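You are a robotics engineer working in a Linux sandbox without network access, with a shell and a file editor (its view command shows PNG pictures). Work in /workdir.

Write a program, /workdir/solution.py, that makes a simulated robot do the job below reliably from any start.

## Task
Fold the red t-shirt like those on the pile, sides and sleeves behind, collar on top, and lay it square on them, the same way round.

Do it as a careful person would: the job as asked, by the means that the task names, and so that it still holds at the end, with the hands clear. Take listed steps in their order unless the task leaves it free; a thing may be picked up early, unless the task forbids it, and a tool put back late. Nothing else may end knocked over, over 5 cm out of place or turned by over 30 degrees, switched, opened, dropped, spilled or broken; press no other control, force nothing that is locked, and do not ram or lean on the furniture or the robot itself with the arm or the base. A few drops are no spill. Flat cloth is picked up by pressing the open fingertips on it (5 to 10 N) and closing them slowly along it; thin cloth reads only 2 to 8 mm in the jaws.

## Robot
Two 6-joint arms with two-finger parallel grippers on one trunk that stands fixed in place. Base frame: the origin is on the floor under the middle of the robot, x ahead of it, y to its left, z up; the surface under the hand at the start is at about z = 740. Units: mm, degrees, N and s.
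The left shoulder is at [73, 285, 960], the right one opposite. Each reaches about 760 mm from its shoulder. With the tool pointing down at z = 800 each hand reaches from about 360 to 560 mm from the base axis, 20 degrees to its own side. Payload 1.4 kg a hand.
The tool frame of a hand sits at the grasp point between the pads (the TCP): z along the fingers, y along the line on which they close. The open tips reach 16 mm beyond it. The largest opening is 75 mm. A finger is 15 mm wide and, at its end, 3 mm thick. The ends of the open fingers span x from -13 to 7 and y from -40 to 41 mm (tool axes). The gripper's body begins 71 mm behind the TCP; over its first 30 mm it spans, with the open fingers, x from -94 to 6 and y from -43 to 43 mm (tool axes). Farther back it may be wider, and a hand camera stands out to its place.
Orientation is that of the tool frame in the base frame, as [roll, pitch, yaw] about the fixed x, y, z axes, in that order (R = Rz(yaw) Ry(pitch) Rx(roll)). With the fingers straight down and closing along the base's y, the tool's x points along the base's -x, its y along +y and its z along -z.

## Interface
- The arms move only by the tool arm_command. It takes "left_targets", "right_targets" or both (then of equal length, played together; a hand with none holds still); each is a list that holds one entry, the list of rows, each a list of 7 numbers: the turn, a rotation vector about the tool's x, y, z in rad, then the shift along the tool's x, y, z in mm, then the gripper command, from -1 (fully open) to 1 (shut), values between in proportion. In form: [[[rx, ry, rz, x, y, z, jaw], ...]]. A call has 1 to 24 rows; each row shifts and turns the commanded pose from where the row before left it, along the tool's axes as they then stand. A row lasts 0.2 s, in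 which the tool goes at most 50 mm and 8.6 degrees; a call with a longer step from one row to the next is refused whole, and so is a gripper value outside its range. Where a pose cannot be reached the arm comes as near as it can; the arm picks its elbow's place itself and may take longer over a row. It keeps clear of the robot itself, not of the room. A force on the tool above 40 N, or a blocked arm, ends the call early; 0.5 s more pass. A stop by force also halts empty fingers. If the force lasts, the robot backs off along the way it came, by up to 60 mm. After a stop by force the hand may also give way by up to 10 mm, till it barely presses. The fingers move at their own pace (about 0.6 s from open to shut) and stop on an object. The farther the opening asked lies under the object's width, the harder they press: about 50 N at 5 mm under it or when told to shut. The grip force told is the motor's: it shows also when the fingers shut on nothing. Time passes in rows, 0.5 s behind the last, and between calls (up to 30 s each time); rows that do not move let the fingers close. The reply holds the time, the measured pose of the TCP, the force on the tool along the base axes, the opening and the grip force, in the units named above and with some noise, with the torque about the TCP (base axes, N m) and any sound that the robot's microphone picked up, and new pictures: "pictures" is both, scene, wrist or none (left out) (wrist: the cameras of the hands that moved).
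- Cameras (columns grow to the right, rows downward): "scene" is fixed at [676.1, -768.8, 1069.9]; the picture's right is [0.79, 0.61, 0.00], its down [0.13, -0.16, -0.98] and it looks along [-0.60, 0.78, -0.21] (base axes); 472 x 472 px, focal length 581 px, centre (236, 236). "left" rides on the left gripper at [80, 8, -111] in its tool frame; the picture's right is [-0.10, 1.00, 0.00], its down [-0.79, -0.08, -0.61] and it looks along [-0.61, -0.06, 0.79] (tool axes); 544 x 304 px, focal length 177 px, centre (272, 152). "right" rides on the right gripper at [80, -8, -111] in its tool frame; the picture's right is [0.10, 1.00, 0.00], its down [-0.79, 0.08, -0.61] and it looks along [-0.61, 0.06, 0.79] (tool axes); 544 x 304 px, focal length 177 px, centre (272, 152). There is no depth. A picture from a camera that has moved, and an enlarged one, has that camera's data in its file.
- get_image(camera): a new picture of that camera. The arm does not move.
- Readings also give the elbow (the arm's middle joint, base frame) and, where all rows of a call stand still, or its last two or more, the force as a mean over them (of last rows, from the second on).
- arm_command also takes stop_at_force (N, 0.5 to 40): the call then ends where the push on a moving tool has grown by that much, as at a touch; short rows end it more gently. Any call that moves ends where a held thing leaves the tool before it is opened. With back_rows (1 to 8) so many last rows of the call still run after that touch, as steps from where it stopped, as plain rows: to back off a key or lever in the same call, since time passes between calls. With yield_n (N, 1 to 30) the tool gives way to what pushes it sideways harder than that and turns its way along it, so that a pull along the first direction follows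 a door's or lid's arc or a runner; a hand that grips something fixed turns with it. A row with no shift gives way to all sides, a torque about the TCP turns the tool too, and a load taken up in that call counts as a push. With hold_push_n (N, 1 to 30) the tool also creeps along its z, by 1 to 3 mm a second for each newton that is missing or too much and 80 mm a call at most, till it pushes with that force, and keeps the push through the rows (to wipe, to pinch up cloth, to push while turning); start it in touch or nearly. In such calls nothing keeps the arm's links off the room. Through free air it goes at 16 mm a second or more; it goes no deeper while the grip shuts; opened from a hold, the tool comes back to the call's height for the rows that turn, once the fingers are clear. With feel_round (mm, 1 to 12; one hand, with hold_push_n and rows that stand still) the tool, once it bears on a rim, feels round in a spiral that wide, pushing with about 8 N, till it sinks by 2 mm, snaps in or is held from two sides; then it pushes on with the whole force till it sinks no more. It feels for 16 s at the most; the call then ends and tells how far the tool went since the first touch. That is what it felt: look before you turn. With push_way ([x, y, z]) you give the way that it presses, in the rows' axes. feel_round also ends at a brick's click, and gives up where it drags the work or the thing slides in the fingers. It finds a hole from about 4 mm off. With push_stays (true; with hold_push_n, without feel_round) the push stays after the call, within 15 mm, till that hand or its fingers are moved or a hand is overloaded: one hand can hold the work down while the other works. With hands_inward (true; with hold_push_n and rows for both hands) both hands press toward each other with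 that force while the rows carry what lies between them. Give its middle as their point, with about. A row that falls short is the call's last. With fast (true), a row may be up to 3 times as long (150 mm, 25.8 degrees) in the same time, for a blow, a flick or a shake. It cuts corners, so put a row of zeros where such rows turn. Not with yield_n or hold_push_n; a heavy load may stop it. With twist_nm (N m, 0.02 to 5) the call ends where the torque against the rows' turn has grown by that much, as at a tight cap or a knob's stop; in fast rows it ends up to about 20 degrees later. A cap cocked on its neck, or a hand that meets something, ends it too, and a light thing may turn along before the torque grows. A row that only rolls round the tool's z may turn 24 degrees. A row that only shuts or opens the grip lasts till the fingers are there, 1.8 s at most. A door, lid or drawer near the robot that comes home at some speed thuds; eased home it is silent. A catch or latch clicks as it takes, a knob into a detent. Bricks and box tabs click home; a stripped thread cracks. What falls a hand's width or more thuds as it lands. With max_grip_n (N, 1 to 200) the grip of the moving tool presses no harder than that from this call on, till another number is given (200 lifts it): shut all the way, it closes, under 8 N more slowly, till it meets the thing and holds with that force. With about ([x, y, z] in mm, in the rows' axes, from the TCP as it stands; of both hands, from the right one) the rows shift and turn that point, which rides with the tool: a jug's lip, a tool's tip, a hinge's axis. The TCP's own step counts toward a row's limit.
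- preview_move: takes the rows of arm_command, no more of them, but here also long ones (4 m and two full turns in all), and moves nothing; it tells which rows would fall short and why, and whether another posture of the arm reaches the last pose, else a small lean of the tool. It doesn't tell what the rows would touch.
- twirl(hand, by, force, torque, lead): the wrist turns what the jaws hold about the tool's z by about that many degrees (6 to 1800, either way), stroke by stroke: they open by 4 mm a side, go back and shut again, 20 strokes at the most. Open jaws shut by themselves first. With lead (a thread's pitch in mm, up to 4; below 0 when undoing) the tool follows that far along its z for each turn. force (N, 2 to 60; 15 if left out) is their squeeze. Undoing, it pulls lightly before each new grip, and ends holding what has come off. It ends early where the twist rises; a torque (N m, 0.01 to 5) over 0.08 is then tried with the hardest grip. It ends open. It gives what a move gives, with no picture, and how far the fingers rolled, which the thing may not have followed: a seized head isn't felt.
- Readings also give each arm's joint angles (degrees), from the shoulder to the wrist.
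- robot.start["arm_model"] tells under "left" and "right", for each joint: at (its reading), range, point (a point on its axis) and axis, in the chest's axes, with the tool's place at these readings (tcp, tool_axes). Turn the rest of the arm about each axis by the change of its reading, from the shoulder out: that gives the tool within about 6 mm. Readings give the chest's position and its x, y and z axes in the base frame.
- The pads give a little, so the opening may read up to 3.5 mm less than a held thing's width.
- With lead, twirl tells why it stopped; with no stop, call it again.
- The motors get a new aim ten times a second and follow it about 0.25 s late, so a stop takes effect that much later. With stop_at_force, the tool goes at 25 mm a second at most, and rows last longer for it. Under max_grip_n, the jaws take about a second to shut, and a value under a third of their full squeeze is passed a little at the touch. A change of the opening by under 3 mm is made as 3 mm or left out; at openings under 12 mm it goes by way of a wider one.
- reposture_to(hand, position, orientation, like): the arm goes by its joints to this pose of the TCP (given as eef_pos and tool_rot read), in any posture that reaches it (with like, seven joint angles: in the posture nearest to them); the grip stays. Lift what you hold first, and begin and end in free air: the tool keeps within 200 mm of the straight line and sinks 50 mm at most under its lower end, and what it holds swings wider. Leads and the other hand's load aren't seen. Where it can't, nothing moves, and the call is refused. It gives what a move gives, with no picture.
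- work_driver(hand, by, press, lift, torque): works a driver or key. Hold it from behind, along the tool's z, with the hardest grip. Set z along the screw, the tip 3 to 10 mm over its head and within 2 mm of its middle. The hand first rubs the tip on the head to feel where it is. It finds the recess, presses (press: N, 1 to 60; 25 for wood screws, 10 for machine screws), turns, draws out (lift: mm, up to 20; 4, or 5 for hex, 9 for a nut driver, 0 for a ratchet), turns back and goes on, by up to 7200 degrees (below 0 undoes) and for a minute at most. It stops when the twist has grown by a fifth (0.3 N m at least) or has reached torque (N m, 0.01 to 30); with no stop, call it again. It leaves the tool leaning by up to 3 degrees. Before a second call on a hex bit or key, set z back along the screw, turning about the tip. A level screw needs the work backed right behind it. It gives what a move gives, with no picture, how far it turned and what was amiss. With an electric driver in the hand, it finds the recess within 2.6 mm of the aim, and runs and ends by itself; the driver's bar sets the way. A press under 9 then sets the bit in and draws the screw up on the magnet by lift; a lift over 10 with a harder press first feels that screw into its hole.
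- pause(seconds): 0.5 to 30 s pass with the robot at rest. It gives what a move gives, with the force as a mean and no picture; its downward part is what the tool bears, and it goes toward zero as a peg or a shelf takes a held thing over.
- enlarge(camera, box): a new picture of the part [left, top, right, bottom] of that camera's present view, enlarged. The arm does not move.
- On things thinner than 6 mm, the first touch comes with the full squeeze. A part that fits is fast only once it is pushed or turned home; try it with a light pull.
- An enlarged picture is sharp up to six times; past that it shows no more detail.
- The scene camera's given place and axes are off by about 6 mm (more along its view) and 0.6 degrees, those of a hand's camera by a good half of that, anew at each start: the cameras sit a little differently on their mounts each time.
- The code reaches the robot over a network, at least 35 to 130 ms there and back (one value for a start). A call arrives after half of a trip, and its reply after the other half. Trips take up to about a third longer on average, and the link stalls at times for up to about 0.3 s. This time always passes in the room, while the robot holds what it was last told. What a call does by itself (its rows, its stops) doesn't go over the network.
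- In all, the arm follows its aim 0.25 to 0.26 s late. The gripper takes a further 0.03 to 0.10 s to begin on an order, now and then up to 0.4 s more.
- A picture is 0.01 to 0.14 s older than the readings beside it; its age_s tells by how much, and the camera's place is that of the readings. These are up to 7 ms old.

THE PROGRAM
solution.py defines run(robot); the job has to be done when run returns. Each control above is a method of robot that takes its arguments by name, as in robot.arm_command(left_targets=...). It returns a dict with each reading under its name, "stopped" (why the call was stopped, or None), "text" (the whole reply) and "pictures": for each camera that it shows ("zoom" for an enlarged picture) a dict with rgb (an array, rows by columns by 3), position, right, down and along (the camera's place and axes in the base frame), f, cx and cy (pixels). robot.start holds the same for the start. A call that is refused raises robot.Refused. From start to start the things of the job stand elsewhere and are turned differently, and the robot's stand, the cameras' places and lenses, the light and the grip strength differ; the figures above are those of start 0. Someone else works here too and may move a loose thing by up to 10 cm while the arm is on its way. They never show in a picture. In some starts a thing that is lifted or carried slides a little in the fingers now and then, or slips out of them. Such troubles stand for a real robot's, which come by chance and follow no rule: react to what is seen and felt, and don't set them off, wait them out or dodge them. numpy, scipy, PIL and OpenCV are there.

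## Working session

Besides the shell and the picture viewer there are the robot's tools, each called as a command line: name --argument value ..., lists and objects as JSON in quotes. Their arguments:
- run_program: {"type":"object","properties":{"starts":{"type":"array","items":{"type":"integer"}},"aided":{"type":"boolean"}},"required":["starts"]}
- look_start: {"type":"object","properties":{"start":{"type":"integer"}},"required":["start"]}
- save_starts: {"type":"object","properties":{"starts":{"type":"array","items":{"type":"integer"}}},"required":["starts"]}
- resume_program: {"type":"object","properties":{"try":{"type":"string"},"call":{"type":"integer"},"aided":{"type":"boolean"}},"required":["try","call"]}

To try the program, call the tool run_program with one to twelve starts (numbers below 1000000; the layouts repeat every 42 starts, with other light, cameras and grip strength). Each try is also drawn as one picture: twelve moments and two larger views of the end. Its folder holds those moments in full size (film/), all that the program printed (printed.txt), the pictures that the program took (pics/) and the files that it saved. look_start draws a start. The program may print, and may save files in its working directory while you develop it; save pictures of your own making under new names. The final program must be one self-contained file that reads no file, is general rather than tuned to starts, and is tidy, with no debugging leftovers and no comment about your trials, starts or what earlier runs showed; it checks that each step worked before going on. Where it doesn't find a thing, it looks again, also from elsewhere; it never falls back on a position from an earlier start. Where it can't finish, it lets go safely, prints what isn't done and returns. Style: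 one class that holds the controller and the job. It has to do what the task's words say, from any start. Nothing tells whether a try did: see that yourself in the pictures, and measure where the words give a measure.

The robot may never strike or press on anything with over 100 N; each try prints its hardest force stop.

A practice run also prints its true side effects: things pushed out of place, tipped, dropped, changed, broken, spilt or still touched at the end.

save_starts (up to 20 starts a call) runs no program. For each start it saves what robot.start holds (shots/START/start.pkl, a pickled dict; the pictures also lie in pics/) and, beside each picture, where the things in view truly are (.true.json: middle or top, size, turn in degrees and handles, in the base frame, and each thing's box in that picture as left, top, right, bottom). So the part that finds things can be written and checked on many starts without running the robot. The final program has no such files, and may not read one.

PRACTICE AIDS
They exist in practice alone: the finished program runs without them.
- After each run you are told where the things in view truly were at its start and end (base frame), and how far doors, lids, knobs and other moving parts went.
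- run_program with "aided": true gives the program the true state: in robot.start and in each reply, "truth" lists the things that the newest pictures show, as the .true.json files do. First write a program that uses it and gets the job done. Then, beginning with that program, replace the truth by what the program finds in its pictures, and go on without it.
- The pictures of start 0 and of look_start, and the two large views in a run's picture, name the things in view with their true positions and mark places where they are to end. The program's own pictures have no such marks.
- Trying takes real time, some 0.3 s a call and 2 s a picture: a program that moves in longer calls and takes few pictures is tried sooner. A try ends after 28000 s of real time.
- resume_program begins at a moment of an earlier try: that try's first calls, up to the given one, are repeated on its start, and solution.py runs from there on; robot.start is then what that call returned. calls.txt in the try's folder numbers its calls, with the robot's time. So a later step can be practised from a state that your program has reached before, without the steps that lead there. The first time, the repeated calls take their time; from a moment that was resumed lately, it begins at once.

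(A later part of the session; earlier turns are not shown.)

View /workdir/view/m.jpg

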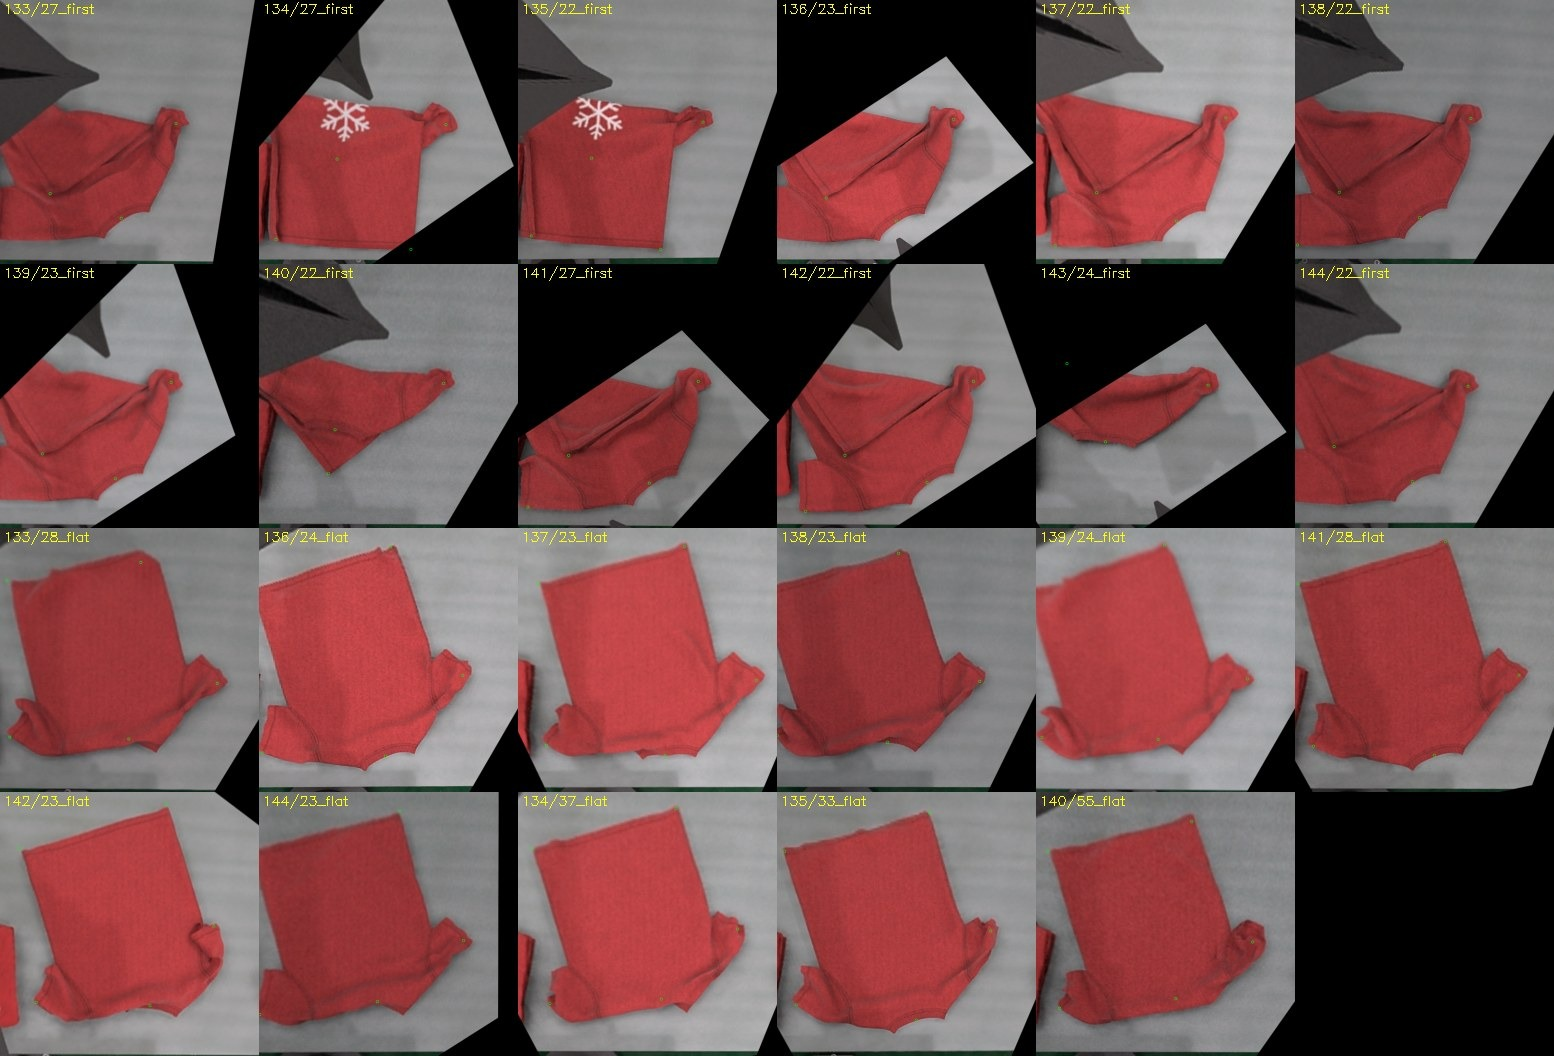

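```bash
cd /workdir; wc -l dev/*.py solution.py; cat solution.py; cat dev/lab.py
```

```text
   217 dev/base.py
   984 dev/core.py
   696 dev/core15.py
   831 dev/core16.py
    36 dev/dry.py
   120 dev/exp13.py
   102 dev/exp14.py
   109 dev/exp15.py
    47 dev/exp16.py
    30 dev/fake.py
    77 dev/lab.py
    50 dev/lab16.py
    10 solution.py
  3309 total
import sys; sys.path.insert(0,'/workdir/dev')
from lab import *
A,B,C=(66.,8.,60.),(58.,14.,68.),(50.,22.,72.)
#      grip half shift stroke hem
PLAN={133:(A,88,-8,55,0),134:(B,88,-8,55,0),135:(C,88,-8,55,0),136:(B,88,-8,14,0),137:(A,88,-20,55,0),138:(B,88,-20,55,0),
      139:(C,88,-20,55,0),140:(B,88,-8,55,1),141:(A,85,-8,55,1),142:(B,84,-14,55,0),143:(C,92,-14,14,0),144:(B,92,-20,70,0)}
class Exp(Lab):
    def job(s):
        (core.GRIP_ACROSS,core.GRIP_FROM,core.GRIP_TO),core.STRIP_HALF,core.SLEEVE_SHIFT,core.SLEEVE_STROKE,core.HEM=PLAN[s.no]; s.say(PLAN[s.no]); s.work()
run=quiet(Exp)
"""logging, pictures and truth around the core class"""
import os,pickle,time,contextlib,traceback,sys
import core
from core import *
np.set_printoptions(precision=1,suppress=True,linewidth=220)
TAGS=dict(calibrate='cal',find_pile='pile',move_basket='basket',find_basket='basket',take_from_basket='heap',take_from_table='regrip',catch_low_tip='hang',spread='lay',flatten='first',shake_out='shake',fold_side='sleeve',fold_hem='hem',find_strip='strip',draw_near='drag',lay_on_pile='lift',inspect='end',set_down='down')
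class Lab(ShirtFolder):
    def __init__(s,robot):
        super().__init__(robot); s.n=0; s.np=0; s.tag='cal'; s.t0=time.time(); s.trace=open('trace.txt','w'); s.off=np.zeros(3); s.things={}; s.N=None
        s.no=int(os.getcwd().split('start')[-1].split('_')[0]); s.dry=os.getcwd().startswith('/tmp'); s.note_truth()
        for m,t in TAGS.items():
            if hasattr(s,m): setattr(s,m,s.tagged(getattr(s,m),t))
        def fit(patch,edge,near,*a):
            M,m=fit_edge(patch,edge,near,*a)
            if not a:
                s.N=M; s.say('neck',s.local(near,M.middle)[:2],'%.1f misfit %.2f'%(M.angle,m),s.local(M,s.corners()))
                if s.tag=='strip': s.say('edges',*[e.astype(int) for e in side_edges(patch,M,[30,60,100,140,180,240,300,360])])
            return M,m
        core.fit_edge=fit
    def tagged(s,f,t):
        def g(*a,**k):
            s.tag=t; r=f(*a,**k)
            if t=='cal' and 'pile' in s.things: P=s.things['pile']; s.off=level(r-(np.array(P['centre'])-52*heading(P['yaw']+90)),0); s.say('off',s.off,s.error['left'][3:6],s.error['right'][3:6],s.gains['left'],s.gains['right'])
            if t=='pile' and 'pile' in s.things: P=s.things['pile']; s.say(r.middle,'%.0f'%r.angle,s.local(r,P['centre']+s.off),'%.1f'%(r.angle-P['yaw']-90))
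            if t=='hang': s.say('caught',((s.corners()[0]-s.pose('left')[0])@s.pose('left')[1]).round(),'span %.0f'%np.linalg.norm(s.pose('left')[0]-s.pose('right')[0]))
            if t=='shake': s.tag='flat'
            if t=='first': s.say('sleeves',np.round(list(r[1].values())).tolist())
            if t=='end':
                s.scene(area(s.pile.middle,150,150,790)); s.note()
                if 'shirt' in s.things: T=s.things['shirt']; s.say('box',s.local(s.pile,np.array(T['corners'])+s.off),T['top_z'],s.local(s.pile,s.things['pile']['centre']+s.off))
            return r
        return g
    def note_truth(s):
        for t in s.state.get('truth',[]):
            k={'red t-shirt':'shirt','shirt basket':'basket'}.get(t['name'],'pile' if t['centre'][2]>760 else 'low'); s.things[k]=t
    def call(s,name,**a):
        r=super().call(name,**a); s.n+=1; s.note_truth(); st=s.state; T=s.things.get('shirt',{})
        print(s.n,name[:3],s.tag,'%.1f %.0f'%(st['time'],time.time()-s.t0),*[x for h in SIDE for x in(h[0].upper(),s.pose(h)[0].round().astype(int).tolist(),st[h+'_contact_force'],st[h+'_opening'],st[h+'_grip_force'])],'|',T.get('own_corners'),T.get('neck'),T.get('lies_open'),r.get('stopped') or '',file=s.trace,flush=True)
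        if r.get('stopped'): print('  stopped',s.tag,r['stopped'][:110])
        return r
    def snap(s,hand,points=None):
        v=super().snap(hand,points); s.np+=1
        if not s.dry:
            n=f'{s.np:02d}_{s.tag}'; cv2.imwrite(n+'.png',v.rgb[...,::-1])
            pickle.dump(dict(view=v._asdict(),things=dict(s.things),off=s.off,hand=hand,pose={h:s.pose(h) for h in SIDE},q=s.joints(hand),error=s.error,jaw=dict(s.jaw),pile=s.pile and tuple(s.pile),N=s.N and tuple(s.N)),open(n+'.pkl','wb'))
        return v
    def scene(s,points):
        if s.dry: return
        p=s.robot.start['pictures']['scene']; v=View(p['rgb'],vec(*p['position']),np.array([p[k] for k in('right','down','along')]),p['f'],vec(p['cx'],p['cy']),None)
        uv=project(v,points); box=np.r_[np.clip(uv.min(0)-10,0,440),np.clip(uv.max(0)+10,30,472)]
        z=s.call('enlarge',camera='scene',box=[int(b) for b in box])['pictures']['zoom']; s.np+=1; cv2.imwrite(f'{s.np:02d}_{s.tag}_scene.png',z['rgb'][...,::-1])
    def say(s,*a): print('%.0f'%s.state['time'],s.tag,*a,flush=True)
    def corners(s):
        T=s.things.get('shirt'); return np.array(T['own_corners']+[T['neck']])+s.off if T else np.zeros((5,3))
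    def shut_on(s,h,push):
        p0=s.pose(h)[0]; t=s.state['time']; w=super().shut_on(h,push); b=bearing(h,p0)
        s.say('pinch',h[0],s.local(s.N,p0) if s.N else p0.round(),'slide',((s.pose(h)[0]-p0)@turn(UP,b)).round(),'r %.0f t %.1f'%(np.linalg.norm((p0-foot(h))[:2]),s.state['time']-t),s.state[h+'_opening'],s.state[h+'_grip_force']); return w
    def local(s,P,p): return ((p-P.middle)@turn(UP,P.angle)).round().astype(int).tolist()
    def note(s): s.say(s.local(s.pile,np.array([s.pose(h)[0] for h in SIDE])),s.local(s.pile,s.corners()),[s.state[h+'_opening'] for h in SIDE])
    def carry(s,*st,**k):
        super().carry(*st,**k); P=s.pile
        if s.tag=='lift' and st[-1][0] is P:
            z=st[-1][2]-P.middle[2]
            if z>300: s.scene(np.r_[area(P.middle,120,130,760),area(P.middle,120,130,1200)])
            elif z>100: s.scene(np.r_[area(P.middle,140,130,760),area(P.middle,140,130,1000)])
            elif not s.dry: s.snap('left'); s.snap('right')
            s.note()
    def fold_edge(s,N,side):
        e=95. if s.dry else super().fold_edge(N,side); s.say('edge',e,s.local(N,s.pose('right')[0])); return e
    def hover_check(s,b):
        if not s.dry: f=fit_rim([s.snap('right')],b); s.say('hover',f and (s.local(b,f.middle),round(f.angle-b.angle,1)))
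def quiet(cls):
    def run(robot):
        with open('log.txt','w',buffering=1) as o, contextlib.redirect_stdout(o):
            try: cls(robot).job()
            except Exception: traceback.print_exc(file=o)
    return run
```

```bash
cd /workdir; sed -n 1,420p dev/core.py
```

```text
"""Fold the red t-shirt from the basket and lay it on the pile of folded ones."""
from collections import namedtuple
from contextlib import suppress

import cv2
import numpy as np
from scipy.ndimage import map_coordinates
from scipy.optimize import least_squares, minimize
from scipy.spatial.transform import Rotation, Slerp

UP = np.array([0.0, 0.0, 1.0])
SIDE = {"left": 1.0, "right": -1.0}

# The arm: links (mm), the bend built into the forearm and the joints' ranges (degrees).
UPPER_ARM, FOREARM, WRIST, HAND, BEND = 264.0, 252.3, 74.0, np.array([44.0, 0.0, 166.4]), 13.76
LOW = np.array([-148.0, -88, 2, -88, 2, -118])
HIGH = np.array([173.0, 118, 175, 88, 178, 118])
FINGER = 16.0
WIDEST = 75.0
REST = np.array([-15.0, 0, 105, 70, 90, 0])
# Postures that show the table in front of the robot from many sides.
SURVEY = {
    "left": [[-21, -6, 123, 79, 43, 99], [45, 22, 55, 74, 84, 107], [34, -3, 89, 51, 66, 86],
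             [36, 6, 125, 2, 59, -91], [25, 39, 61, 72, 92, -32], [77, 11, 114, 76, 134, -100]],
    "right": [[-39, -3, 138, 67, 45, 101], [-30, -5, 136, 27, 41, 108], [20, 11, 123, 11, 53, 105],
              [44, 37, 49, 71, 85, 99], [55, 34, 73, 79, 131, -2], [20, -23, 149, 10, 50, -102]],
}
# Spread of an arm's errors: joint zeros, camera shift, camera turn, shift of the whole arm.
ERROR_SPREAD = np.repeat([0.6, 2.5, 3.5, 0.35, 4.0], 3)

# The table and what stands on it. Charts of it have 1 mm pixels, columns along x, rows along y.
TABLE, PILE_TOP, RIM = 740.0, 779.0, 820.0
CHART_ORIGIN, CHART_SIZE = np.array([100.0, -1060.0]), (700, 1340)
BASKET_HALF, PILE_HALF = np.array([148.0, 113.0]), np.array([114.5, 94.5])
# The flat shirt, measured from the middle of its neck: u toward the hem, v to the left.
TOP_EDGE = ([0, 25, 51, 132, 238], [0, -3, -13, 33, 92])
LENGTH, BODY_HALF = 410.0, 154.0
# The strip that is left once the sides are folded in: its half width, and where the hands take it.
STRIP_HALF, GRIP_ACROSS, GRIP_FROM, GRIP_TO = 88.0, 58.0, 14.0, 68.0
SLEEVE_SHIFT, SLEEVE_STROKE, HEM = -8.0, 55.0, False

Place = namedtuple("Place", "middle angle")
BASKET_ZONE = Place(np.array([420.0, -310.0, RIM]), 0.0)
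ASIDE = Place(np.array([325.0, -840.0, RIM]), -65.0)
HANG = np.array([465.0, -200.0, 1380.0])
View = namedtuple("View", "rgb eye axes focal centre free")


class Setback(Exception):
    """A step did not work out."""


class FaceUp(Setback):
    """The shirt has come to lie on its back."""


def vec(*values):
    return np.array(values, float)


def unit(v):
    return np.asarray(v, float) / max(np.linalg.norm(v), 1e-9)


def turn(axis, degrees):
    return Rotation.from_rotvec(unit(axis) * np.radians(degrees)).as_matrix()


def heading(degrees):
    a = np.radians(degrees)
    return np.stack([np.cos(a), np.sin(a), 0 * a], -1)


def angle_of(v):
    return np.degrees(np.arctan2(v[1], v[0]))


def level(point, z):
    return vec(point[0], point[1], z)


def tool(yaw, lean):
    """Tool axes with the fingers down, leaning toward the heading yaw and closing across it."""
    return turn(UP, yaw) @ turn([0, 1, 0], 180 - lean)


def foot(hand):
    return vec(60, 300 * SIDE[hand], 960)


def bearing(hand, point):
    return angle_of(point - foot(hand))


def forward(hand, q):
    """Place and axes of the tool for one set of joint angles or for an array of sets."""
    q, s = np.asarray(q, float), -SIDE[hand]
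    out, pitch = heading(s * q[..., 0]), q[..., 1:4].sum(-1)
    place = foot(hand) + 20 * out
    for length, slope in ((UPPER_ARM, q[..., 1]), (FOREARM, q[..., 1] + q[..., 2] - BEND), (WRIST, pitch)):
        slope = np.radians(slope)[..., None]
        place = place + length * (out * np.sin(slope) + UP * np.cos(slope))
    arm = Rotation.from_euler("ZY", np.stack([s * q[..., 0], pitch], -1), degrees=True)
    wrist = Rotation.from_euler("XZ", np.stack([s * (q[..., 4] - 90), s * q[..., 5]], -1), degrees=True)
    axes = (arm * wrist).as_matrix()
    return place + axes @ HAND, axes


def inverse(hand, place, axes):
    """Joint angles for a tool pose; out of reach, the arm is stretched toward it."""
    s, w = -SIDE[hand], place - axes @ HAND - foot(hand)
    yaw = angle_of(w)
    out = heading(yaw)
    pitch = (np.degrees(np.arctan2(axes[:, 2] @ out, axes[2, 2])) + 60) % 360 - 60
    m = tool(yaw, 180 - pitch).T @ axes
    u, v = w @ out - 20 - WRIST * np.sin(np.radians(pitch)), w[2] - WRIST * np.cos(np.radians(pitch))
    elbow = np.arccos(np.clip((u * u + v * v - UPPER_ARM ** 2 - FOREARM ** 2) / (2 * UPPER_ARM * FOREARM), -1, 1))
    lift = np.degrees(np.arctan2(u, v) - np.arctan2(FOREARM * np.sin(elbow), UPPER_ARM + FOREARM * np.cos(elbow)))
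    elbow = np.degrees(elbow) + BEND
    return vec(s * yaw, lift, elbow, pitch - lift - elbow, 90 + s * np.degrees(np.arctan2(-m[1, 2], m[2, 2])),
               s * np.degrees(np.arctan2(-m[0, 1], m[0, 0])))


def comfortable(q, height):
    """Whether no joint is near its limit, nor the elbow stretched; only the table is worth a long reach."""
    return min((q - LOW).min(), (HIGH - q).min()) >= 3 and q[2] - BEND >= np.interp(height, [800, 1000], [15, 36])


def drift(hand, error):
    """Shift of an arm with these errors; its readings agree with the room in front of its foot."""
    q = vec(20, 15, 115, 50, 90, 20)
    return error[12:] + forward(hand, q)[0] - forward(hand, q + error[:6])[0]


def corrected(view, hand, q, error):
    """The view with the camera where it truly is on an arm with these errors."""
    (p0, a0), (p1, a1) = forward(hand, q), forward(hand, q + error[:6])
    mount = Rotation.from_rotvec(np.radians(error[9:12])).as_matrix()
    return view._replace(eye=p1 + drift(hand, error) + a1 @ (a0.T @ (view.eye - p0) + error[6:9]),
                         axes=view.axes @ a0 @ mount.T @ a1.T)


def project(view, points):
    d = (points - view.eye) @ view.axes.T
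    return view.centre + view.focal * d[..., :2] / np.maximum(d[..., 2:], 1e-3)


def rays(view, pixels):
    d = (np.asarray(pixels, float) - view.centre) / view.focal
    return np.concatenate([d, np.ones_like(d[..., :1])], -1) @ view.axes


def finger_clearance(u, v, opening=0.0):
    """How far a direction (in pixels from a hand camera's centre) lies clear of the gripper."""
    return np.minimum(70 - v, np.maximum(-34 - v, 0.85 * (abs(u) - 0.65 * (v + 34 + opening))))


def chart(view, z):
    """The picture spread out on the level z, and where it shows that level."""
    x, y = np.meshgrid(*(o + np.arange(n, dtype=np.float32) for o, n in zip(CHART_ORIGIN, CHART_SIZE)))
    uv = project(view, np.stack([x, y, np.full_like(x, z)], -1)).astype(np.float32) - 0.5
    uv = np.clip(uv, -9, 9999)
    return cv2.remap(view.rgb, uv, None, cv2.INTER_LINEAR), cv2.remap(view.free, uv, None, cv2.INTER_NEAREST) > 0


def white_balance(rgb):
    """Gains that take the colour cast out of a camera's picture of the grey table."""
    light = rgb.min(2)
    grey = np.median(rgb[light >= np.percentile(light, 60)], 0)
    return grey.min() / grey


def redness(rgb):
    r, g, b = np.moveaxis(rgb.astype(np.float32), -1, 0)
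    return (r - g - 2 * np.maximum(g - b, 0)) / (r + g + 20)


def is_red(rgb):
    return redness(rgb) > 0.2


def outlines(mask, least):
    """Outlines of the patches of a mask that cover at least so many pixels, the largest first."""
    found = cv2.findContours(mask.astype(np.uint8), cv2.RETR_EXTERNAL, cv2.CHAIN_APPROX_NONE)[0]
    return sorted((c[:, 0] for c in found if cv2.contourArea(c) >= least), key=cv2.contourArea, reverse=True)


def filled(outline, shape):
    return cv2.drawContours(np.zeros(shape[:2], np.uint8), [outline], 0, 1, -1) > 0


def disc(size):
    return cv2.getStructuringElement(cv2.MORPH_ELLIPSE, (size, size))


def closed(mask, size):
    return cv2.morphologyEx(mask.astype(np.uint8), cv2.MORPH_CLOSE, disc(size)) > 0


def middle_of(mask):
    return np.argwhere(mask).mean(0)[::-1] + CHART_ORIGIN


def whiteness(rgb, patch):
    """How white the largest light spot inside a red patch is, from 0 to 1."""
    white = np.clip(1.15 - redness(rgb) / 0.3, 0, 1) * cv2.erode(patch.astype(np.uint8), disc(7))
    spots = outlines(white > 0.5, 0)
    return white * cv2.dilate(filled(spots[0], rgb.shape).astype(np.uint8), disc(15)) if spots else 0 * white


def printed_patch(rgb):
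    """The red patch of a chart that encloses the most print, and that print."""
    patches = [filled(o, rgb.shape) for o in outlines(closed(is_red(rgb), 31), 15000)]
    prints = [whiteness(rgb, patch) for patch in patches]
    best = max(zip(patches, prints), key=lambda pair: (pair[1] > 0.5).sum(), default=None)
    return best if best and (best[1] > 0.5).sum() > 2000 else None


def match_print(pattern, white):
    """The affine map that lays the pattern on the print in a chart, or None."""
    warp = np.float32(np.c_[np.eye(2), middle_of(white > 0.5) - CHART_ORIGIN - (len(pattern) - 1) / 2])
    try:
        for blur in (4, 2):
            score, warp = cv2.findTransformECC(cv2.GaussianBlur(pattern, (0, 0), blur),
                                               cv2.GaussianBlur(white, (0, 0), blur), warp, cv2.MOTION_AFFINE)
    except cv2.error:
        return None
    return warp if score > 0.88 else None


def fit_rim(views, near):
    """Place of the basket whose rim, a thin light line, is best seen around a point, or None."""
    total, count = 0.0, 1e-3
    for view in views:
        rgb, seen = chart(view, RIM)
        light = cv2.GaussianBlur(rgb.min(2).astype(np.float32), (0, 0), 1.2)
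        light = np.log(np.maximum(light, 0.5 * np.percentile(light[seen], 80)))
        ridge = cv2.morphologyEx(light, cv2.MORPH_TOPHAT, np.ones((13, 13), np.uint8))
        total, count = total + np.minimum(ridge, 0.15) * (seen & ~is_red(rgb)), count + seen
    ridge = np.float32(total / count)
    along = np.linspace(-0.85, 0.85, 12)
    rim = np.concatenate([np.c_[along, s + 0 * along][:, ::k] for s in (-1, 1) for k in (-1, 1)]) * BASKET_HALF

    def support(image, poses):
        u, v = heading(poses[:, 2:])[..., :2], heading(poses[:, 2:] + 90)[..., :2]
        points = poses[:, None, :2] + rim[:, :1] * u + rim[:, 1:] * v - CHART_ORIGIN
        values = map_coordinates(image, [points[..., 1], points[..., 0]], order=1)
        return np.sqrt(values.reshape(len(poses), 4, -1).mean(2) + 1e-3).mean(1) ** 2

    steps = np.arange(-120, 121, 5.0)
    poses = np.stack(np.meshgrid(near.middle[0] + steps, near.middle[1] + steps, near.angle + np.arange(-45, 46, 3)), -1).reshape(-1, 3)
    best = poses[np.argmax(support(cv2.GaussianBlur(ridge, (0, 0), 3), poses))]
    fit = minimize(lambda x: -support(ridge, x[None])[0], best, method="Nelder-Mead",
                   options={"initial_simplex": best + np.r_[np.zeros((1, 3)), np.diag([3, 3, 1.5])]})
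    return Place(level(fit.x, RIM), fit.x[2]) if -fit.fun > 0.05 else None


def lowest_ray(view, bearing_of=None):
    """The steepest ray to the outline of the hanging shirt, if asked only near the vertical through a ray."""
    edges = (rays(view, outline + 0.5) for outline in outlines(is_red(view.rgb), 1000))
    edges = (edge / np.linalg.norm(edge, axis=1, keepdims=True) for edge in edges)
    edge = next((edge for edge in edges if edge[:, 2].max() > 0), None)
    if edge is None:
        return None
    if bearing_of is not None:
        edge = edge[abs(edge @ unit(np.cross(bearing_of, UP))) < 0.08]
    return edge[edge[:, 2] < edge[:, 2].min() + 0.01].mean(0) if len(edge) else None


def spot(place, u, v, z):
    """The point u along a place's heading and v to the left of it, at the height z."""
    return level(place.middle + u * heading(place.angle) + v * heading(place.angle + 90), z)


def sample(image, place, u, v):
    """A chart's values at points given along and across a place's heading."""
    along, across = heading(place.angle), heading(place.angle + 90)
    x, y = (place.middle[i] - CHART_ORIGIN[i] + u * along[i] + v * across[i] for i in (0, 1))
    return map_coordinates(np.float32(image), np.broadcast_arrays(y, x), order=1)


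def shirt_patch(view, pile):
    """The patch of the chart that the shirt covers beside the pile, and whether its print shows."""
    rgb, seen = chart(view, TABLE + 4)
    corners = np.array([spot(pile, i * (PILE_HALF[0] + 4), j * (PILE_HALF[1] + 4), pile.middle[2] + 6)
                        for i in (-1, 1) for j in (-1, 1)])
    cast = view.eye + (corners - view.eye) * (view.eye[2] - TABLE - 4) / (view.eye[2] - corners[0, 2])
    hidden = filled(cv2.convexHull(np.int32(np.r_[corners, cast][:, :2] - CHART_ORIGIN)), rgb.shape)
    red = cv2.morphologyEx(np.uint8(is_red(rgb) & seen & ~hidden), cv2.MORPH_OPEN, disc(5))
    found = outlines(red, 8000)
    if not found:
        return None, False
    patch = filled(found[0], rgb.shape)
    return patch, (whiteness(rgb, patch) > 0.5).sum() > 1000


def top_edge(right, left):
    """Points of the shirt's top edge, so far to the right and left, with the way into the cloth."""
    v = np.r_[np.arange(-right, left + 1, 8.0), np.arange(-56, 57, 8.0)]
    return np.c_[np.interp(abs(v), *TOP_EDGE), v, 1.1 + 0 * v, 0 * v]


def body_outline():
    """Points round the flat shirt without its sleeves, with the way into the cloth."""
    seams = [(u, side * BODY_HALF, 0, -side) for u in np.arange(210.0, 380, 12) for side in (-1, 1)]
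    return np.r_[top_edge(125, 125), seams, [(LENGTH + 8, v, -1, 0) for v in np.arange(-120.0, 121, 20)]]


def fit_edge(patch, edge, near, reach=70.0, swing=24):
    """Place of the neck, heading for the hem, at which these edge points fit the patch best, and the misfit."""
    inside = np.uint8(patch)
    distance = cv2.distanceTransform(1 - inside, cv2.DIST_L2, 5) - cv2.distanceTransform(inside, cv2.DIST_L2, 5)

    def misfit(poses):
        along, across = heading(poses[:, 2:])[..., :2], heading(poses[:, 2:] + 90)[..., :2]
        total = 0
        for depth in (-6, 0, 6):
            u, v = (edge[:, :2] + depth * edge[:, 2:]).T[..., None]
            points = poses[:, None, :2] - CHART_ORIGIN + u * along + v * across
            total += np.log1p(((map_coordinates(distance, points.T[::-1], order=1, mode="nearest") + depth) / 3) ** 2)
        return total.mean(0) / 3

    border = outlines(patch, 0)[0][::3] + CHART_ORIGIN
    border = np.r_[border[np.linalg.norm(border - near.middle[:2], axis=1) < reach], [near.middle[:2]]]
    poses = np.array([(x, y, near.angle + a) for x, y in border for a in range(-swing, swing + 1, 3)])
    best = poses[np.argmin(misfit(poses))]
    fit = minimize(lambda x: misfit(x[None])[0], best, method="Nelder-Mead",
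                   options={"initial_simplex": best + np.r_[np.zeros((1, 3)), np.diag([2, 2, 2])]})
    return Place(level(fit.x, TABLE), fit.x[2]), fit.fun


def sleeve_spot(patch, neck, side):
    """Where to pinch the sleeve on this side, so far along and out from the neck; None if it is not spread out."""
    u, v = np.arange(20.0, 250), np.arange(BODY_HALF - 20, 280)
    covered = sample(patch, neck, u[:, None], side * v) > 0.5
    wide = np.flatnonzero(covered.sum(0) > 28)
    if not len(wide) or v[wide[-1]] < BODY_HALF + 25:
        return None
    out = min(wide[-1] - 24, 194 - int(v[0]))
    return u[covered[:, out + 10:out + 20].any(1)].mean(), v[out]


def side_edges(patch, neck, u):
    """How far the shirt reaches to the right and to the left of its middle line, so far from the neck."""
    v = np.arange(-300.0, 301)
    covered = sample(patch, neck, np.asarray(u, float)[:, None], v) > 0.5
    return -np.where(covered, v, 0).min(1), np.where(covered, v, 0).max(1)


def crossing(eyes, directions):
    """The point nearest to all rays."""
    across = [np.eye(3) - np.outer(d, d) for d in directions]
    return np.linalg.lstsq(sum(across), sum(a @ e for a, e in zip(across, eyes)), rcond=None)[0]


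def area(middle, half_x, half_y, z):
    return region(Place(middle, 0), (-half_x, half_x), (-half_y, half_y), z)


def region(place, along, across, z):
    """A grid of points over a rectangle that is given along and across a place's heading."""
    return np.array([spot(place, u, v, z) for u in np.linspace(*along, 5) for v in np.linspace(*across, 7)])


class ShirtFolder:
    """Drives both arms in the room's true frame and does the job with them."""

    def __init__(self, robot):
        self.robot = robot
        self.state = dict(robot.start)
        self.error = {hand: np.zeros(15) for hand in SIDE}
        self.jaw = {hand: min(self.state[hand + "_opening"], WIDEST) for hand in SIDE}
        self.mount, self.gains, self.grips = {}, {}, {}
        self.pile = None
        for hand in SIDE:
            picture, (place, axes) = robot.start["pictures"][hand], self.read_pose(hand)
            self.mount[hand] = (axes.T @ (picture["position"] - place),
                                np.array([picture[k] for k in ("right", "down", "along")]) @ axes)
            self.gains[hand] = white_balance(picture["rgb"])

    # ---- Moving ----

    def call(self, name, **arguments):
        reply = getattr(self.robot, name)(**arguments)
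        self.state.update(reply)
        return reply

    def read_pose(self, hand):
        axes = Rotation.from_euler("xyz", self.state[hand + "_tool_rot"], degrees=True).as_matrix()
        return vec(*self.state[hand + "_eef_pos"]), axes

    def joints(self, hand):
        return inverse(hand, *self.read_pose(hand))

    def pose(self, hand, q=None):
        """True place and axes of the fingertips, now or at these joint readings."""
        place, axes = forward(hand, (self.joints(hand) if q is None else q) + self.error[hand][:6])
        return place + drift(hand, self.error[hand]) + FINGER * axes[..., 2], axes

    def solve(self, hand, tip, axes):
        """Joint readings that put the fingertips there, leaning the tool as far as the reach asks."""
        tip, hinge = tip - drift(hand, self.error[hand]), heading(bearing(hand, tip) - 90)
        for lean in sorted(range(-60, 91), key=abs):
            leant = turn(hinge, lean) @ axes
            for _ in range(4):
                q = inverse(hand, tip - FINGER * leant[:, 2], leant) - self.error[hand][:6]
                if abs(q[5]) < HIGH[5] - 4:
                    break
                leant = leant @ turn(UP, SIDE[hand] * (q[5] - np.sign(q[5]) * (HIGH[5] - 6)))
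            if comfortable(q, tip[2]):
                return q
        raise Setback(f"the {hand} hand cannot reach {tip.round()}")

    def send(self, rows, **options):
        for i in range(0, max(map(len, rows.values())), 24):
            reply = self.call("arm_command", **{h + "_targets": [r[i:i + 24]] for h, r in rows.items()}, **options)
            if reply["stopped"]:
                raise Setback(reply["stopped"].split(";")[0])

    def follow(self, tracks, step=44.0, gently=False):
```

```bash
cd /workdir; sed -n 420,720p dev/core.py
```

```text
    def follow(self, tracks, step=44.0, gently=False):
        """Go through finely spaced joint readings, the hands in time with each other."""
        poses = {hand: forward(hand, track) for hand, track in tracks.items()}
        poses = {hand: (p, Rotation.from_matrix(a)) for hand, (p, a) in poses.items()}
        cost = np.max([np.maximum(np.linalg.norm(np.diff(p, axis=0), axis=1) / step,
                                  np.degrees((r[:-1].inv() * r[1:]).magnitude()) / 8) for p, r in poses.values()], 0)
        clock = np.r_[0, np.cumsum(cost + 1e-6)]
        share = np.linspace(0, 1, int(np.ceil(clock[-1] * (1.6 if gently else 1))) + 1)
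        ticks = clock[-1] * ((1 - np.cos(np.pi * share)) / 2 if gently else share)
        rows = {}
        for hand, (p, r) in poses.items():
            p, r = np.array([np.interp(ticks, clock, c) for c in p.T]).T, Slerp(clock, r)(ticks)
            rows[hand] = np.c_[(r[:-1].inv() * r[1:]).as_rotvec(), r[:-1].inv().apply(np.diff(p, axis=0)),
                               np.full(len(ticks) - 1, 1 - 2 * self.jaw[hand] / WIDEST)].tolist()
        self.send(rows)

    def swing(self, postures, **pace):
        """Go to joint readings by turning the joints evenly."""
        self.follow({hand: np.linspace(self.joints(hand), q, 40) for hand, q in postures.items()}, **pace)

    def travel(self, ways, step=44.0, gently=False):
        """Take the fingertips along straight lines through poses, as many for each hand."""
        tracks = {}
        for hand, way in ways.items():
            tracks[hand] = [self.joints(hand)]
            for (p0, a0), (p1, a1) in zip([self.pose(hand)] + way, way):
                spin = Rotation.from_matrix(a0.T @ a1).as_rotvec()
                for t in np.linspace(0, 1, 13)[1:]:
                    axes = a0 @ Rotation.from_rotvec(t * spin).as_matrix()
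                    tracks[hand].append(self.solve(hand, p0 + t * (p1 - p0), axes))
        self.follow(tracks, step, gently)

    def settle(self, goals, within=3.5):
        """Take up what the soft joints have left short of these poses."""
        for _ in range(2):
            short = {h: [g] for h, g in goals.items() if np.linalg.norm(self.pose(h)[0] - g[0]) > within}
            if short:
                self.travel(short)

    def jaws(self, openings, rows=1, **options):
        """Bring the jaws to these openings over so many rows while the tools stand still."""
        steps = {hand: np.linspace(self.jaw[hand], opening, rows + 1)[1:] for hand, opening in openings.items()}
        self.jaw.update(openings)
        self.send({h: [[0.0] * 6 + [1 - 2 * float(o) / WIDEST] for o in s] for h, s in steps.items()}, **options)

    def holds(self, hand):
        return self.jaw[hand] == 0 and self.state[hand + "_opening"] > 0.8

    def check_hold(self, *hands):
        if not all(map(self.holds, hands)):
            raise Setback("the shirt slipped from the fingers")

    # ---- Seeing ----

    def snap(self, hand, points=None):
        """A view from a hand's camera, enlarged to the points if any are given."""
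        picture = self.call("get_image", camera=hand)["pictures"][hand]
        view = self.as_view(hand, picture)
        if points is not None:
            uv = project(view, points)
            box = np.r_[np.maximum(uv.min(0) - 12, 0), np.minimum(uv.max(0) + 12, view.rgb.shape[1::-1])]
            view = self.as_view(hand, self.call("enlarge", camera=hand, box=[int(b) for b in box])["pictures"]["zoom"])
        return view

    def as_view(self, hand, picture):
        view = View(np.uint8(picture["rgb"] * self.gains[hand]), vec(*picture["position"]),
                    np.array([picture[k] for k in ("right", "down", "along")]), picture["f"],
                    vec(picture["cx"], picture["cy"]), None)
        pixels = np.stack(np.meshgrid(*map(np.arange, view.rgb.shape[1::-1])), -1)
        d = rays(view, pixels) @ self.read_pose(hand)[1] @ self.mount[hand][1].T
        free = finger_clearance(*np.moveaxis(177 * d[..., :2] / d[..., 2:], -1, 0), self.jaw[hand]) > 0
        return corrected(view._replace(free=free.astype(np.uint8)), hand, self.joints(hand), self.error[hand])

    def viewpoint(self, hand, points, lowest=930.0):
        """Joint readings from which the camera sees level points large, squarely and clear of the fingers."""
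        offset, camera = self.mount[hand]
        low, high = np.maximum(LOW + 6, [-95, -35, 35, -90, 35, -120]), np.minimum(HIGH - 6, [75, 120, 180, 90, 145, 120])

        def merit(q):
            tip, axes = self.pose(hand, q)
            eye = tip + axes @ (offset - FINGER * UP)
            d = points - eye[:, None]
            seen = d @ axes @ camera.T
            u, v = np.moveaxis(177 * seen[..., :2] / np.maximum(seen[..., 2:], 1), -1, 0)
            margin = np.minimum(np.minimum(250 - abs(u), v + 150), finger_clearance(u, v)).min(1)
            distance = np.linalg.norm(d, axis=2)
            facing = np.maximum(-d[..., 2] / distance, 1e-6)
            return ((np.log(facing / distance ** 2) + 2 * facing).mean(1) + 0.1 * np.minimum(margin - 6, 0)
                    - 0.05 * np.maximum(lowest - np.minimum(tip[:, 2], eye[:, 2] - 20), 0)
                    - 0.05 * np.maximum(160 - np.minimum(tip[:, 0], eye[:, 0]), 0) - 0.002 * abs(q - REST).max(1))

        random = np.random.default_rng(0)
        q = random.uniform(low, high, (4000, 6))
        for spread in (15, 10, 6, 4, 2, 1):
            q = q[np.argsort(-merit(q))[:30]]
            q = np.clip(np.r_[q, np.repeat(q, 30, 0) + random.normal(0, spread, (900, 6))], low, high)
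        return q[np.argmax(merit(q))]

    def aim(self, hand, points):
        self.jaw[hand] = 0.0
        self.swing({hand: self.viewpoint(hand, points)})
        self.call("pause", seconds=1.0)

    def look(self, hand, points):
        self.aim(hand, points)
        return self.snap(hand, points)

    def rest(self, *hands):
        self.swing({hand: REST for hand in hands})

    def calibrate(self):
        """Find both arms' errors from the print on the pile as it shows from many postures; gives its place."""
        self.jaw = {hand: 0.0 for hand in SIDE}
        self.rest(*SIDE)
        for aside in (0, 6, -6):
            shots = []
            for hand in SIDE:
                for posture in SURVEY[hand]:
                    self.swing({hand: posture + vec(aside, 0, 0, 0, 0, 0)})
                    self.call("pause", seconds=0.5)
                    view = self.snap(hand)
                    found = printed_patch(chart(view, PILE_TOP)[0])
                    if found:
                        shots.append((hand, self.joints(hand), view, found[1]))
                self.rest(hand)
            mark = self.fit_errors(shots)
            if mark is not None:
                return mark
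        raise Setback("the print on the pile is not to be made out")

    def fit_errors(self, shots):
        """Set the arms' errors so that all views of the print agree; gives its place, or None if they don't."""
        marks = 40.0 * np.array([(0, 0), (1, 0), (-1, 0), (0, 1), (0, -1)])
        seen = []
        for *_, white in sorted(shots, key=lambda shot: -shot[2].axes[2, 2] ** 2):
            pattern = cv2.getRectSubPix(white, (161, 161), tuple(middle_of(white > 0.5) - CHART_ORIGIN))
            warps = [(shot, match_print(pattern, shot[3])) for shot in shots]
            seen = max(seen, [(hand, q, view, np.c_[marks + 80, np.ones(5)] @ warp.T + CHART_ORIGIN)
                              for (hand, q, view, _), warp in warps if warp is not None], key=len)
            if len(seen) == len(shots):
                break
        if min(sum(shot[0] == hand for shot in seen) for hand in SIDE) < 4:
            return None

        def misfit(x):
            points = x[30:33] + np.c_[marks @ (np.eye(2) + x[33:].reshape(2, 2)), np.zeros(5)]
            error = dict(zip(SIDE, x[:30].reshape(2, 15)))
            pixels = [project(corrected(view, hand, q, error[hand]), points)
                      - project(view, np.c_[spots, np.full(5, PILE_TOP)]) for hand, q, view, spots in seen]
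            return np.r_[np.ravel(pixels) / 0.7, x[:30] / np.tile(ERROR_SPREAD, 2), (x[32] - PILE_TOP) / 3]

        fit = least_squares(misfit, np.r_[np.zeros(30), seen[0][3][0], PILE_TOP, np.zeros(4)], x_scale="jac")
        if np.std(fit.fun[:-31]) > 1.5:
            return None
        self.error = dict(zip(SIDE, fit.x[:30].reshape(2, 15)))
        return fit.x[30:33]

    # ---- The pile and the basket ----

    def find_pile(self, near):
        """Place of the pile's top; its angle points to the collar."""
        for half in (150, 230):
            found = printed_patch(chart(self.look("left", area(near, half, half, PILE_TOP)), PILE_TOP)[0])
            if found:
                middle, size, angle = cv2.minAreaRect(outlines(found[0], 0)[0])
                near, angle = level(middle + CHART_ORIGIN, PILE_TOP), (angle + 45) % 90 - 45
                if abs(min(size) - 185) < 15 and abs(max(size) - 223) < 15:
                    return Place(near + 4 * heading(angle), angle)
        raise Setback("the pile is not to be seen")

    def find_basket(self, *places):
        """Place of the basket, looked for from several sides round each of these places."""
        for near in places:
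            views = []
            for shift in (0, -90, 90):
                self.aim("right", area(near.middle + vec(0, shift, 0), 150, 130, RIM - 30))
                views.append(self.snap("right"))
                basket = fit_rim(views, near)
                if basket:
                    return basket
        raise Setback("the basket is not to be seen")

    def move_basket(self, basket, goal):
        """Slide the basket to the goal, again if it does not stand there; gives its place."""
        for _ in range(4):
            basket = self.find_basket(*((goal, basket) if self.slide_basket(basket, goal) else (basket, goal)))
            if np.linalg.norm(basket.middle - goal.middle) < 28 and abs(basket.angle - goal.angle) < 12:
                return basket
        raise Setback("the basket does not go where it should")

    def slide_basket(self, basket, goal):
        """Take the basket by its left wall and slide it round the right arm's foot; tells whether it was held."""
        def grip_at(place):
            return level(place.middle + BASKET_HALF[1] * heading(place.angle + 90), RIM - 28), tool(place.angle, 30)

        base = level(foot("right"), RIM)
        ends = np.array([(np.linalg.norm(p.middle - base), bearing("right", p.middle), p.angle) for p in (basket, goal)])
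        way = [grip_at(Place(base + r * heading(a), angle)) for r, a, angle in np.linspace(*ends, 7)[1:]]
        tip, axes = grip_at(basket)
        self.jaw["right"] = 44.0
        self.swing({"right": self.solve("right", tip + 120 * UP, axes)})
        self.hover_check(basket)
        self.travel({"right": [(tip + 45 * UP, axes)]})
        self.settle({"right": (tip + 45 * UP, axes)})
        self.travel({"right": [(tip, axes)]}, 25)
        self.jaws({"right": 0.0})
        held = self.holds("right")
        if held:
            self.travel({"right": way})
        self.jaws({"right": 30.0})
        tip, axes = self.pose("right")
        self.travel({"right": [(tip + 50 * UP, axes), (tip - 50 * axes[:, 2] + 100 * UP, axes)]})
        return held

    def hover_check(self, basket):
        pass

    # ---- Handling cloth ----

    def upright(self, hand, tip, lean=0.0, roll=0.0):
        """The reachable pose at tip whose tool leans nearest to so much away from the arm's foot."""
        return tip, self.pose(hand, self.solve(hand, tip, tool(bearing(hand, tip), lean) @ turn(UP, roll)))[1]

    def squarely(self, hand, tip, yaw, lean=0):
        """The pose at tip with level fingertips that close across yaw, leaning no more than the reach asks."""
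        for axes in (tool(yaw, more) for more in range(lean, 46)):
            pressed = tip - drift(hand, self.error[hand]) - 22 * UP - (FINGER - 4) * axes[:, 2]
            if comfortable(inverse(hand, pressed, axes) - self.error[hand][:6], TABLE):
                return tip, axes
        raise Setback(f"the {hand} hand cannot pinch at {tip.round()}")

    def pinch(self, spots, opening, push, hover):
        """Press the open fingertips on cloth at these poses and shut them; tells whether all hold some."""
        self.jaw.update({hand: opening for hand in spots})
        self.swing({hand: self.solve(hand, tip + hover * UP, axes) for hand, (tip, axes) in spots.items()})
        near = {hand: (tip + 12 * UP, axes) for hand, (tip, axes) in spots.items()}
        self.travel({hand: [pose] for hand, pose in near.items()})
        self.settle(near)
        ways = {hand: self.shut_on(hand, push) for hand in spots}
        self.travel({hand: [(self.pose(hand)[0] - 22 * way + 12 * UP, self.pose(hand)[1])] for hand, way in ways.items()})
        return all(map(self.holds, spots))

    def shut_on(self, hand, push):
        """Shut the jaws along the table; the soft wrist would skid if the push were not aimed back at the arm."""
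        tip, axes = self.pose(hand)
        way = unit(-UP - 0.8 * level(axes[:, 2], 0) - 0.1 * heading(bearing(hand, tip)) - 0.4 * (1 + axes[2, 2]) * level(axes[:, 2], 0))
        jaws = np.r_[np.full(5, self.jaw[hand]), np.linspace(self.jaw[hand], 0, 7)[1:], 0]
        self.jaw[hand] = 0.0
        for rows in (jaws, np.zeros(3)):
            reply = self.call("arm_command", hold_push_n=float(-push * way[2]), push_way=(way @ axes).tolist(),
                              **{hand + "_targets": [[[0.0] * 6 + [1 - 2 * float(o) / WIDEST] for o in rows]]})
            if not reply["stopped"]:
                break
        return way

    def pinch_firmly(self, spots, inward, opening=46.0, hover=60.0):
        """Pinch; where that catches nothing, try again a little farther into the cloth."""
        for again in range(3):
            if self.pinch({hand: (tip + 6 * again * inward, axes) for hand, (tip, axes) in spots.items()},
                          opening + 6 * again, 6.5 + 1.5 * again, hover):
                return
            self.let_go({hand: np.zeros(3) for hand in spots}, 44.0)
        raise Setback("the fingers catch no cloth")

    def let_go(self, shifts, opening=32.0, rise=6.0):
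        """Open the jaws, draw them off the cloth by these shifts and lift them."""
        self.jaws({hand: opening for hand in shifts})
        poses = {hand: self.pose(hand) for hand in shifts}
        self.travel({hand: [(tip + shifts[hand] + rise * UP, axes), (tip + 1.2 * shifts[hand] + 70 * UP, axes)]
                     for hand, (tip, axes) in poses.items()}, 25)

    def set_down(self):
        """Lay down what the hands still hold, well beside the pile, and take them away."""
        holding = [hand for hand in SIDE if self.holds(hand)]
        for hand in SIDE:
            tip, axes = self.pose(hand)
            if holding[-1:] == [hand]:
                free = vec(380, -340 + 60 * SIDE[hand], 1180)
                self.travel({hand: [(level(tip, max(tip[2], 1180)), axes), self.upright(hand, free, 45),
                                    self.upright(hand, level(free, TABLE + 50))]})
            self.jaws({hand: 44.0})
            tip, axes = self.pose(hand)
            self.travel({hand: [(level(tip - 40 * axes[:, 2], max(tip[2], 960)), axes)]})
            self.rest(hand)

    # ---- From the basket to the table ----

    def take_from_basket(self, basket):
        """Pinch the sleeve at the near end of the heap and lift it; tells whether the shirt was in the basket."""
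        view = self.look("right", area(basket.middle - 50 * heading(basket.angle), 90, 90, TABLE + 10))
        along = heading(basket.angle)
        heaps = [o + CHART_ORIGIN for o in outlines(is_red(chart(view, TABLE + 8)[0]), 4000)]
        heaps = [o for o in heaps if np.linalg.norm(o.mean(0) - basket.middle[:2]) < 170]
        if not heaps:
            return False
        tip = spot(Place(level(heaps[0][np.argmin(heaps[0] @ along[:2])], 0), basket.angle), 17, -8, TABLE + 6)
        axes = self.pose("right", self.solve("right", tip + 10 * UP, tool(basket.angle, 0)))[1]
        self.watch_post()
        self.pinch_firmly({"right": (tip, axes)}, along, 45.0, 130.0)
        base, toward = level(foot("right"), 0), bearing("right", tip)
        way = [self.upright("right", base + r * heading(toward + a) + z * UP, lean)
```

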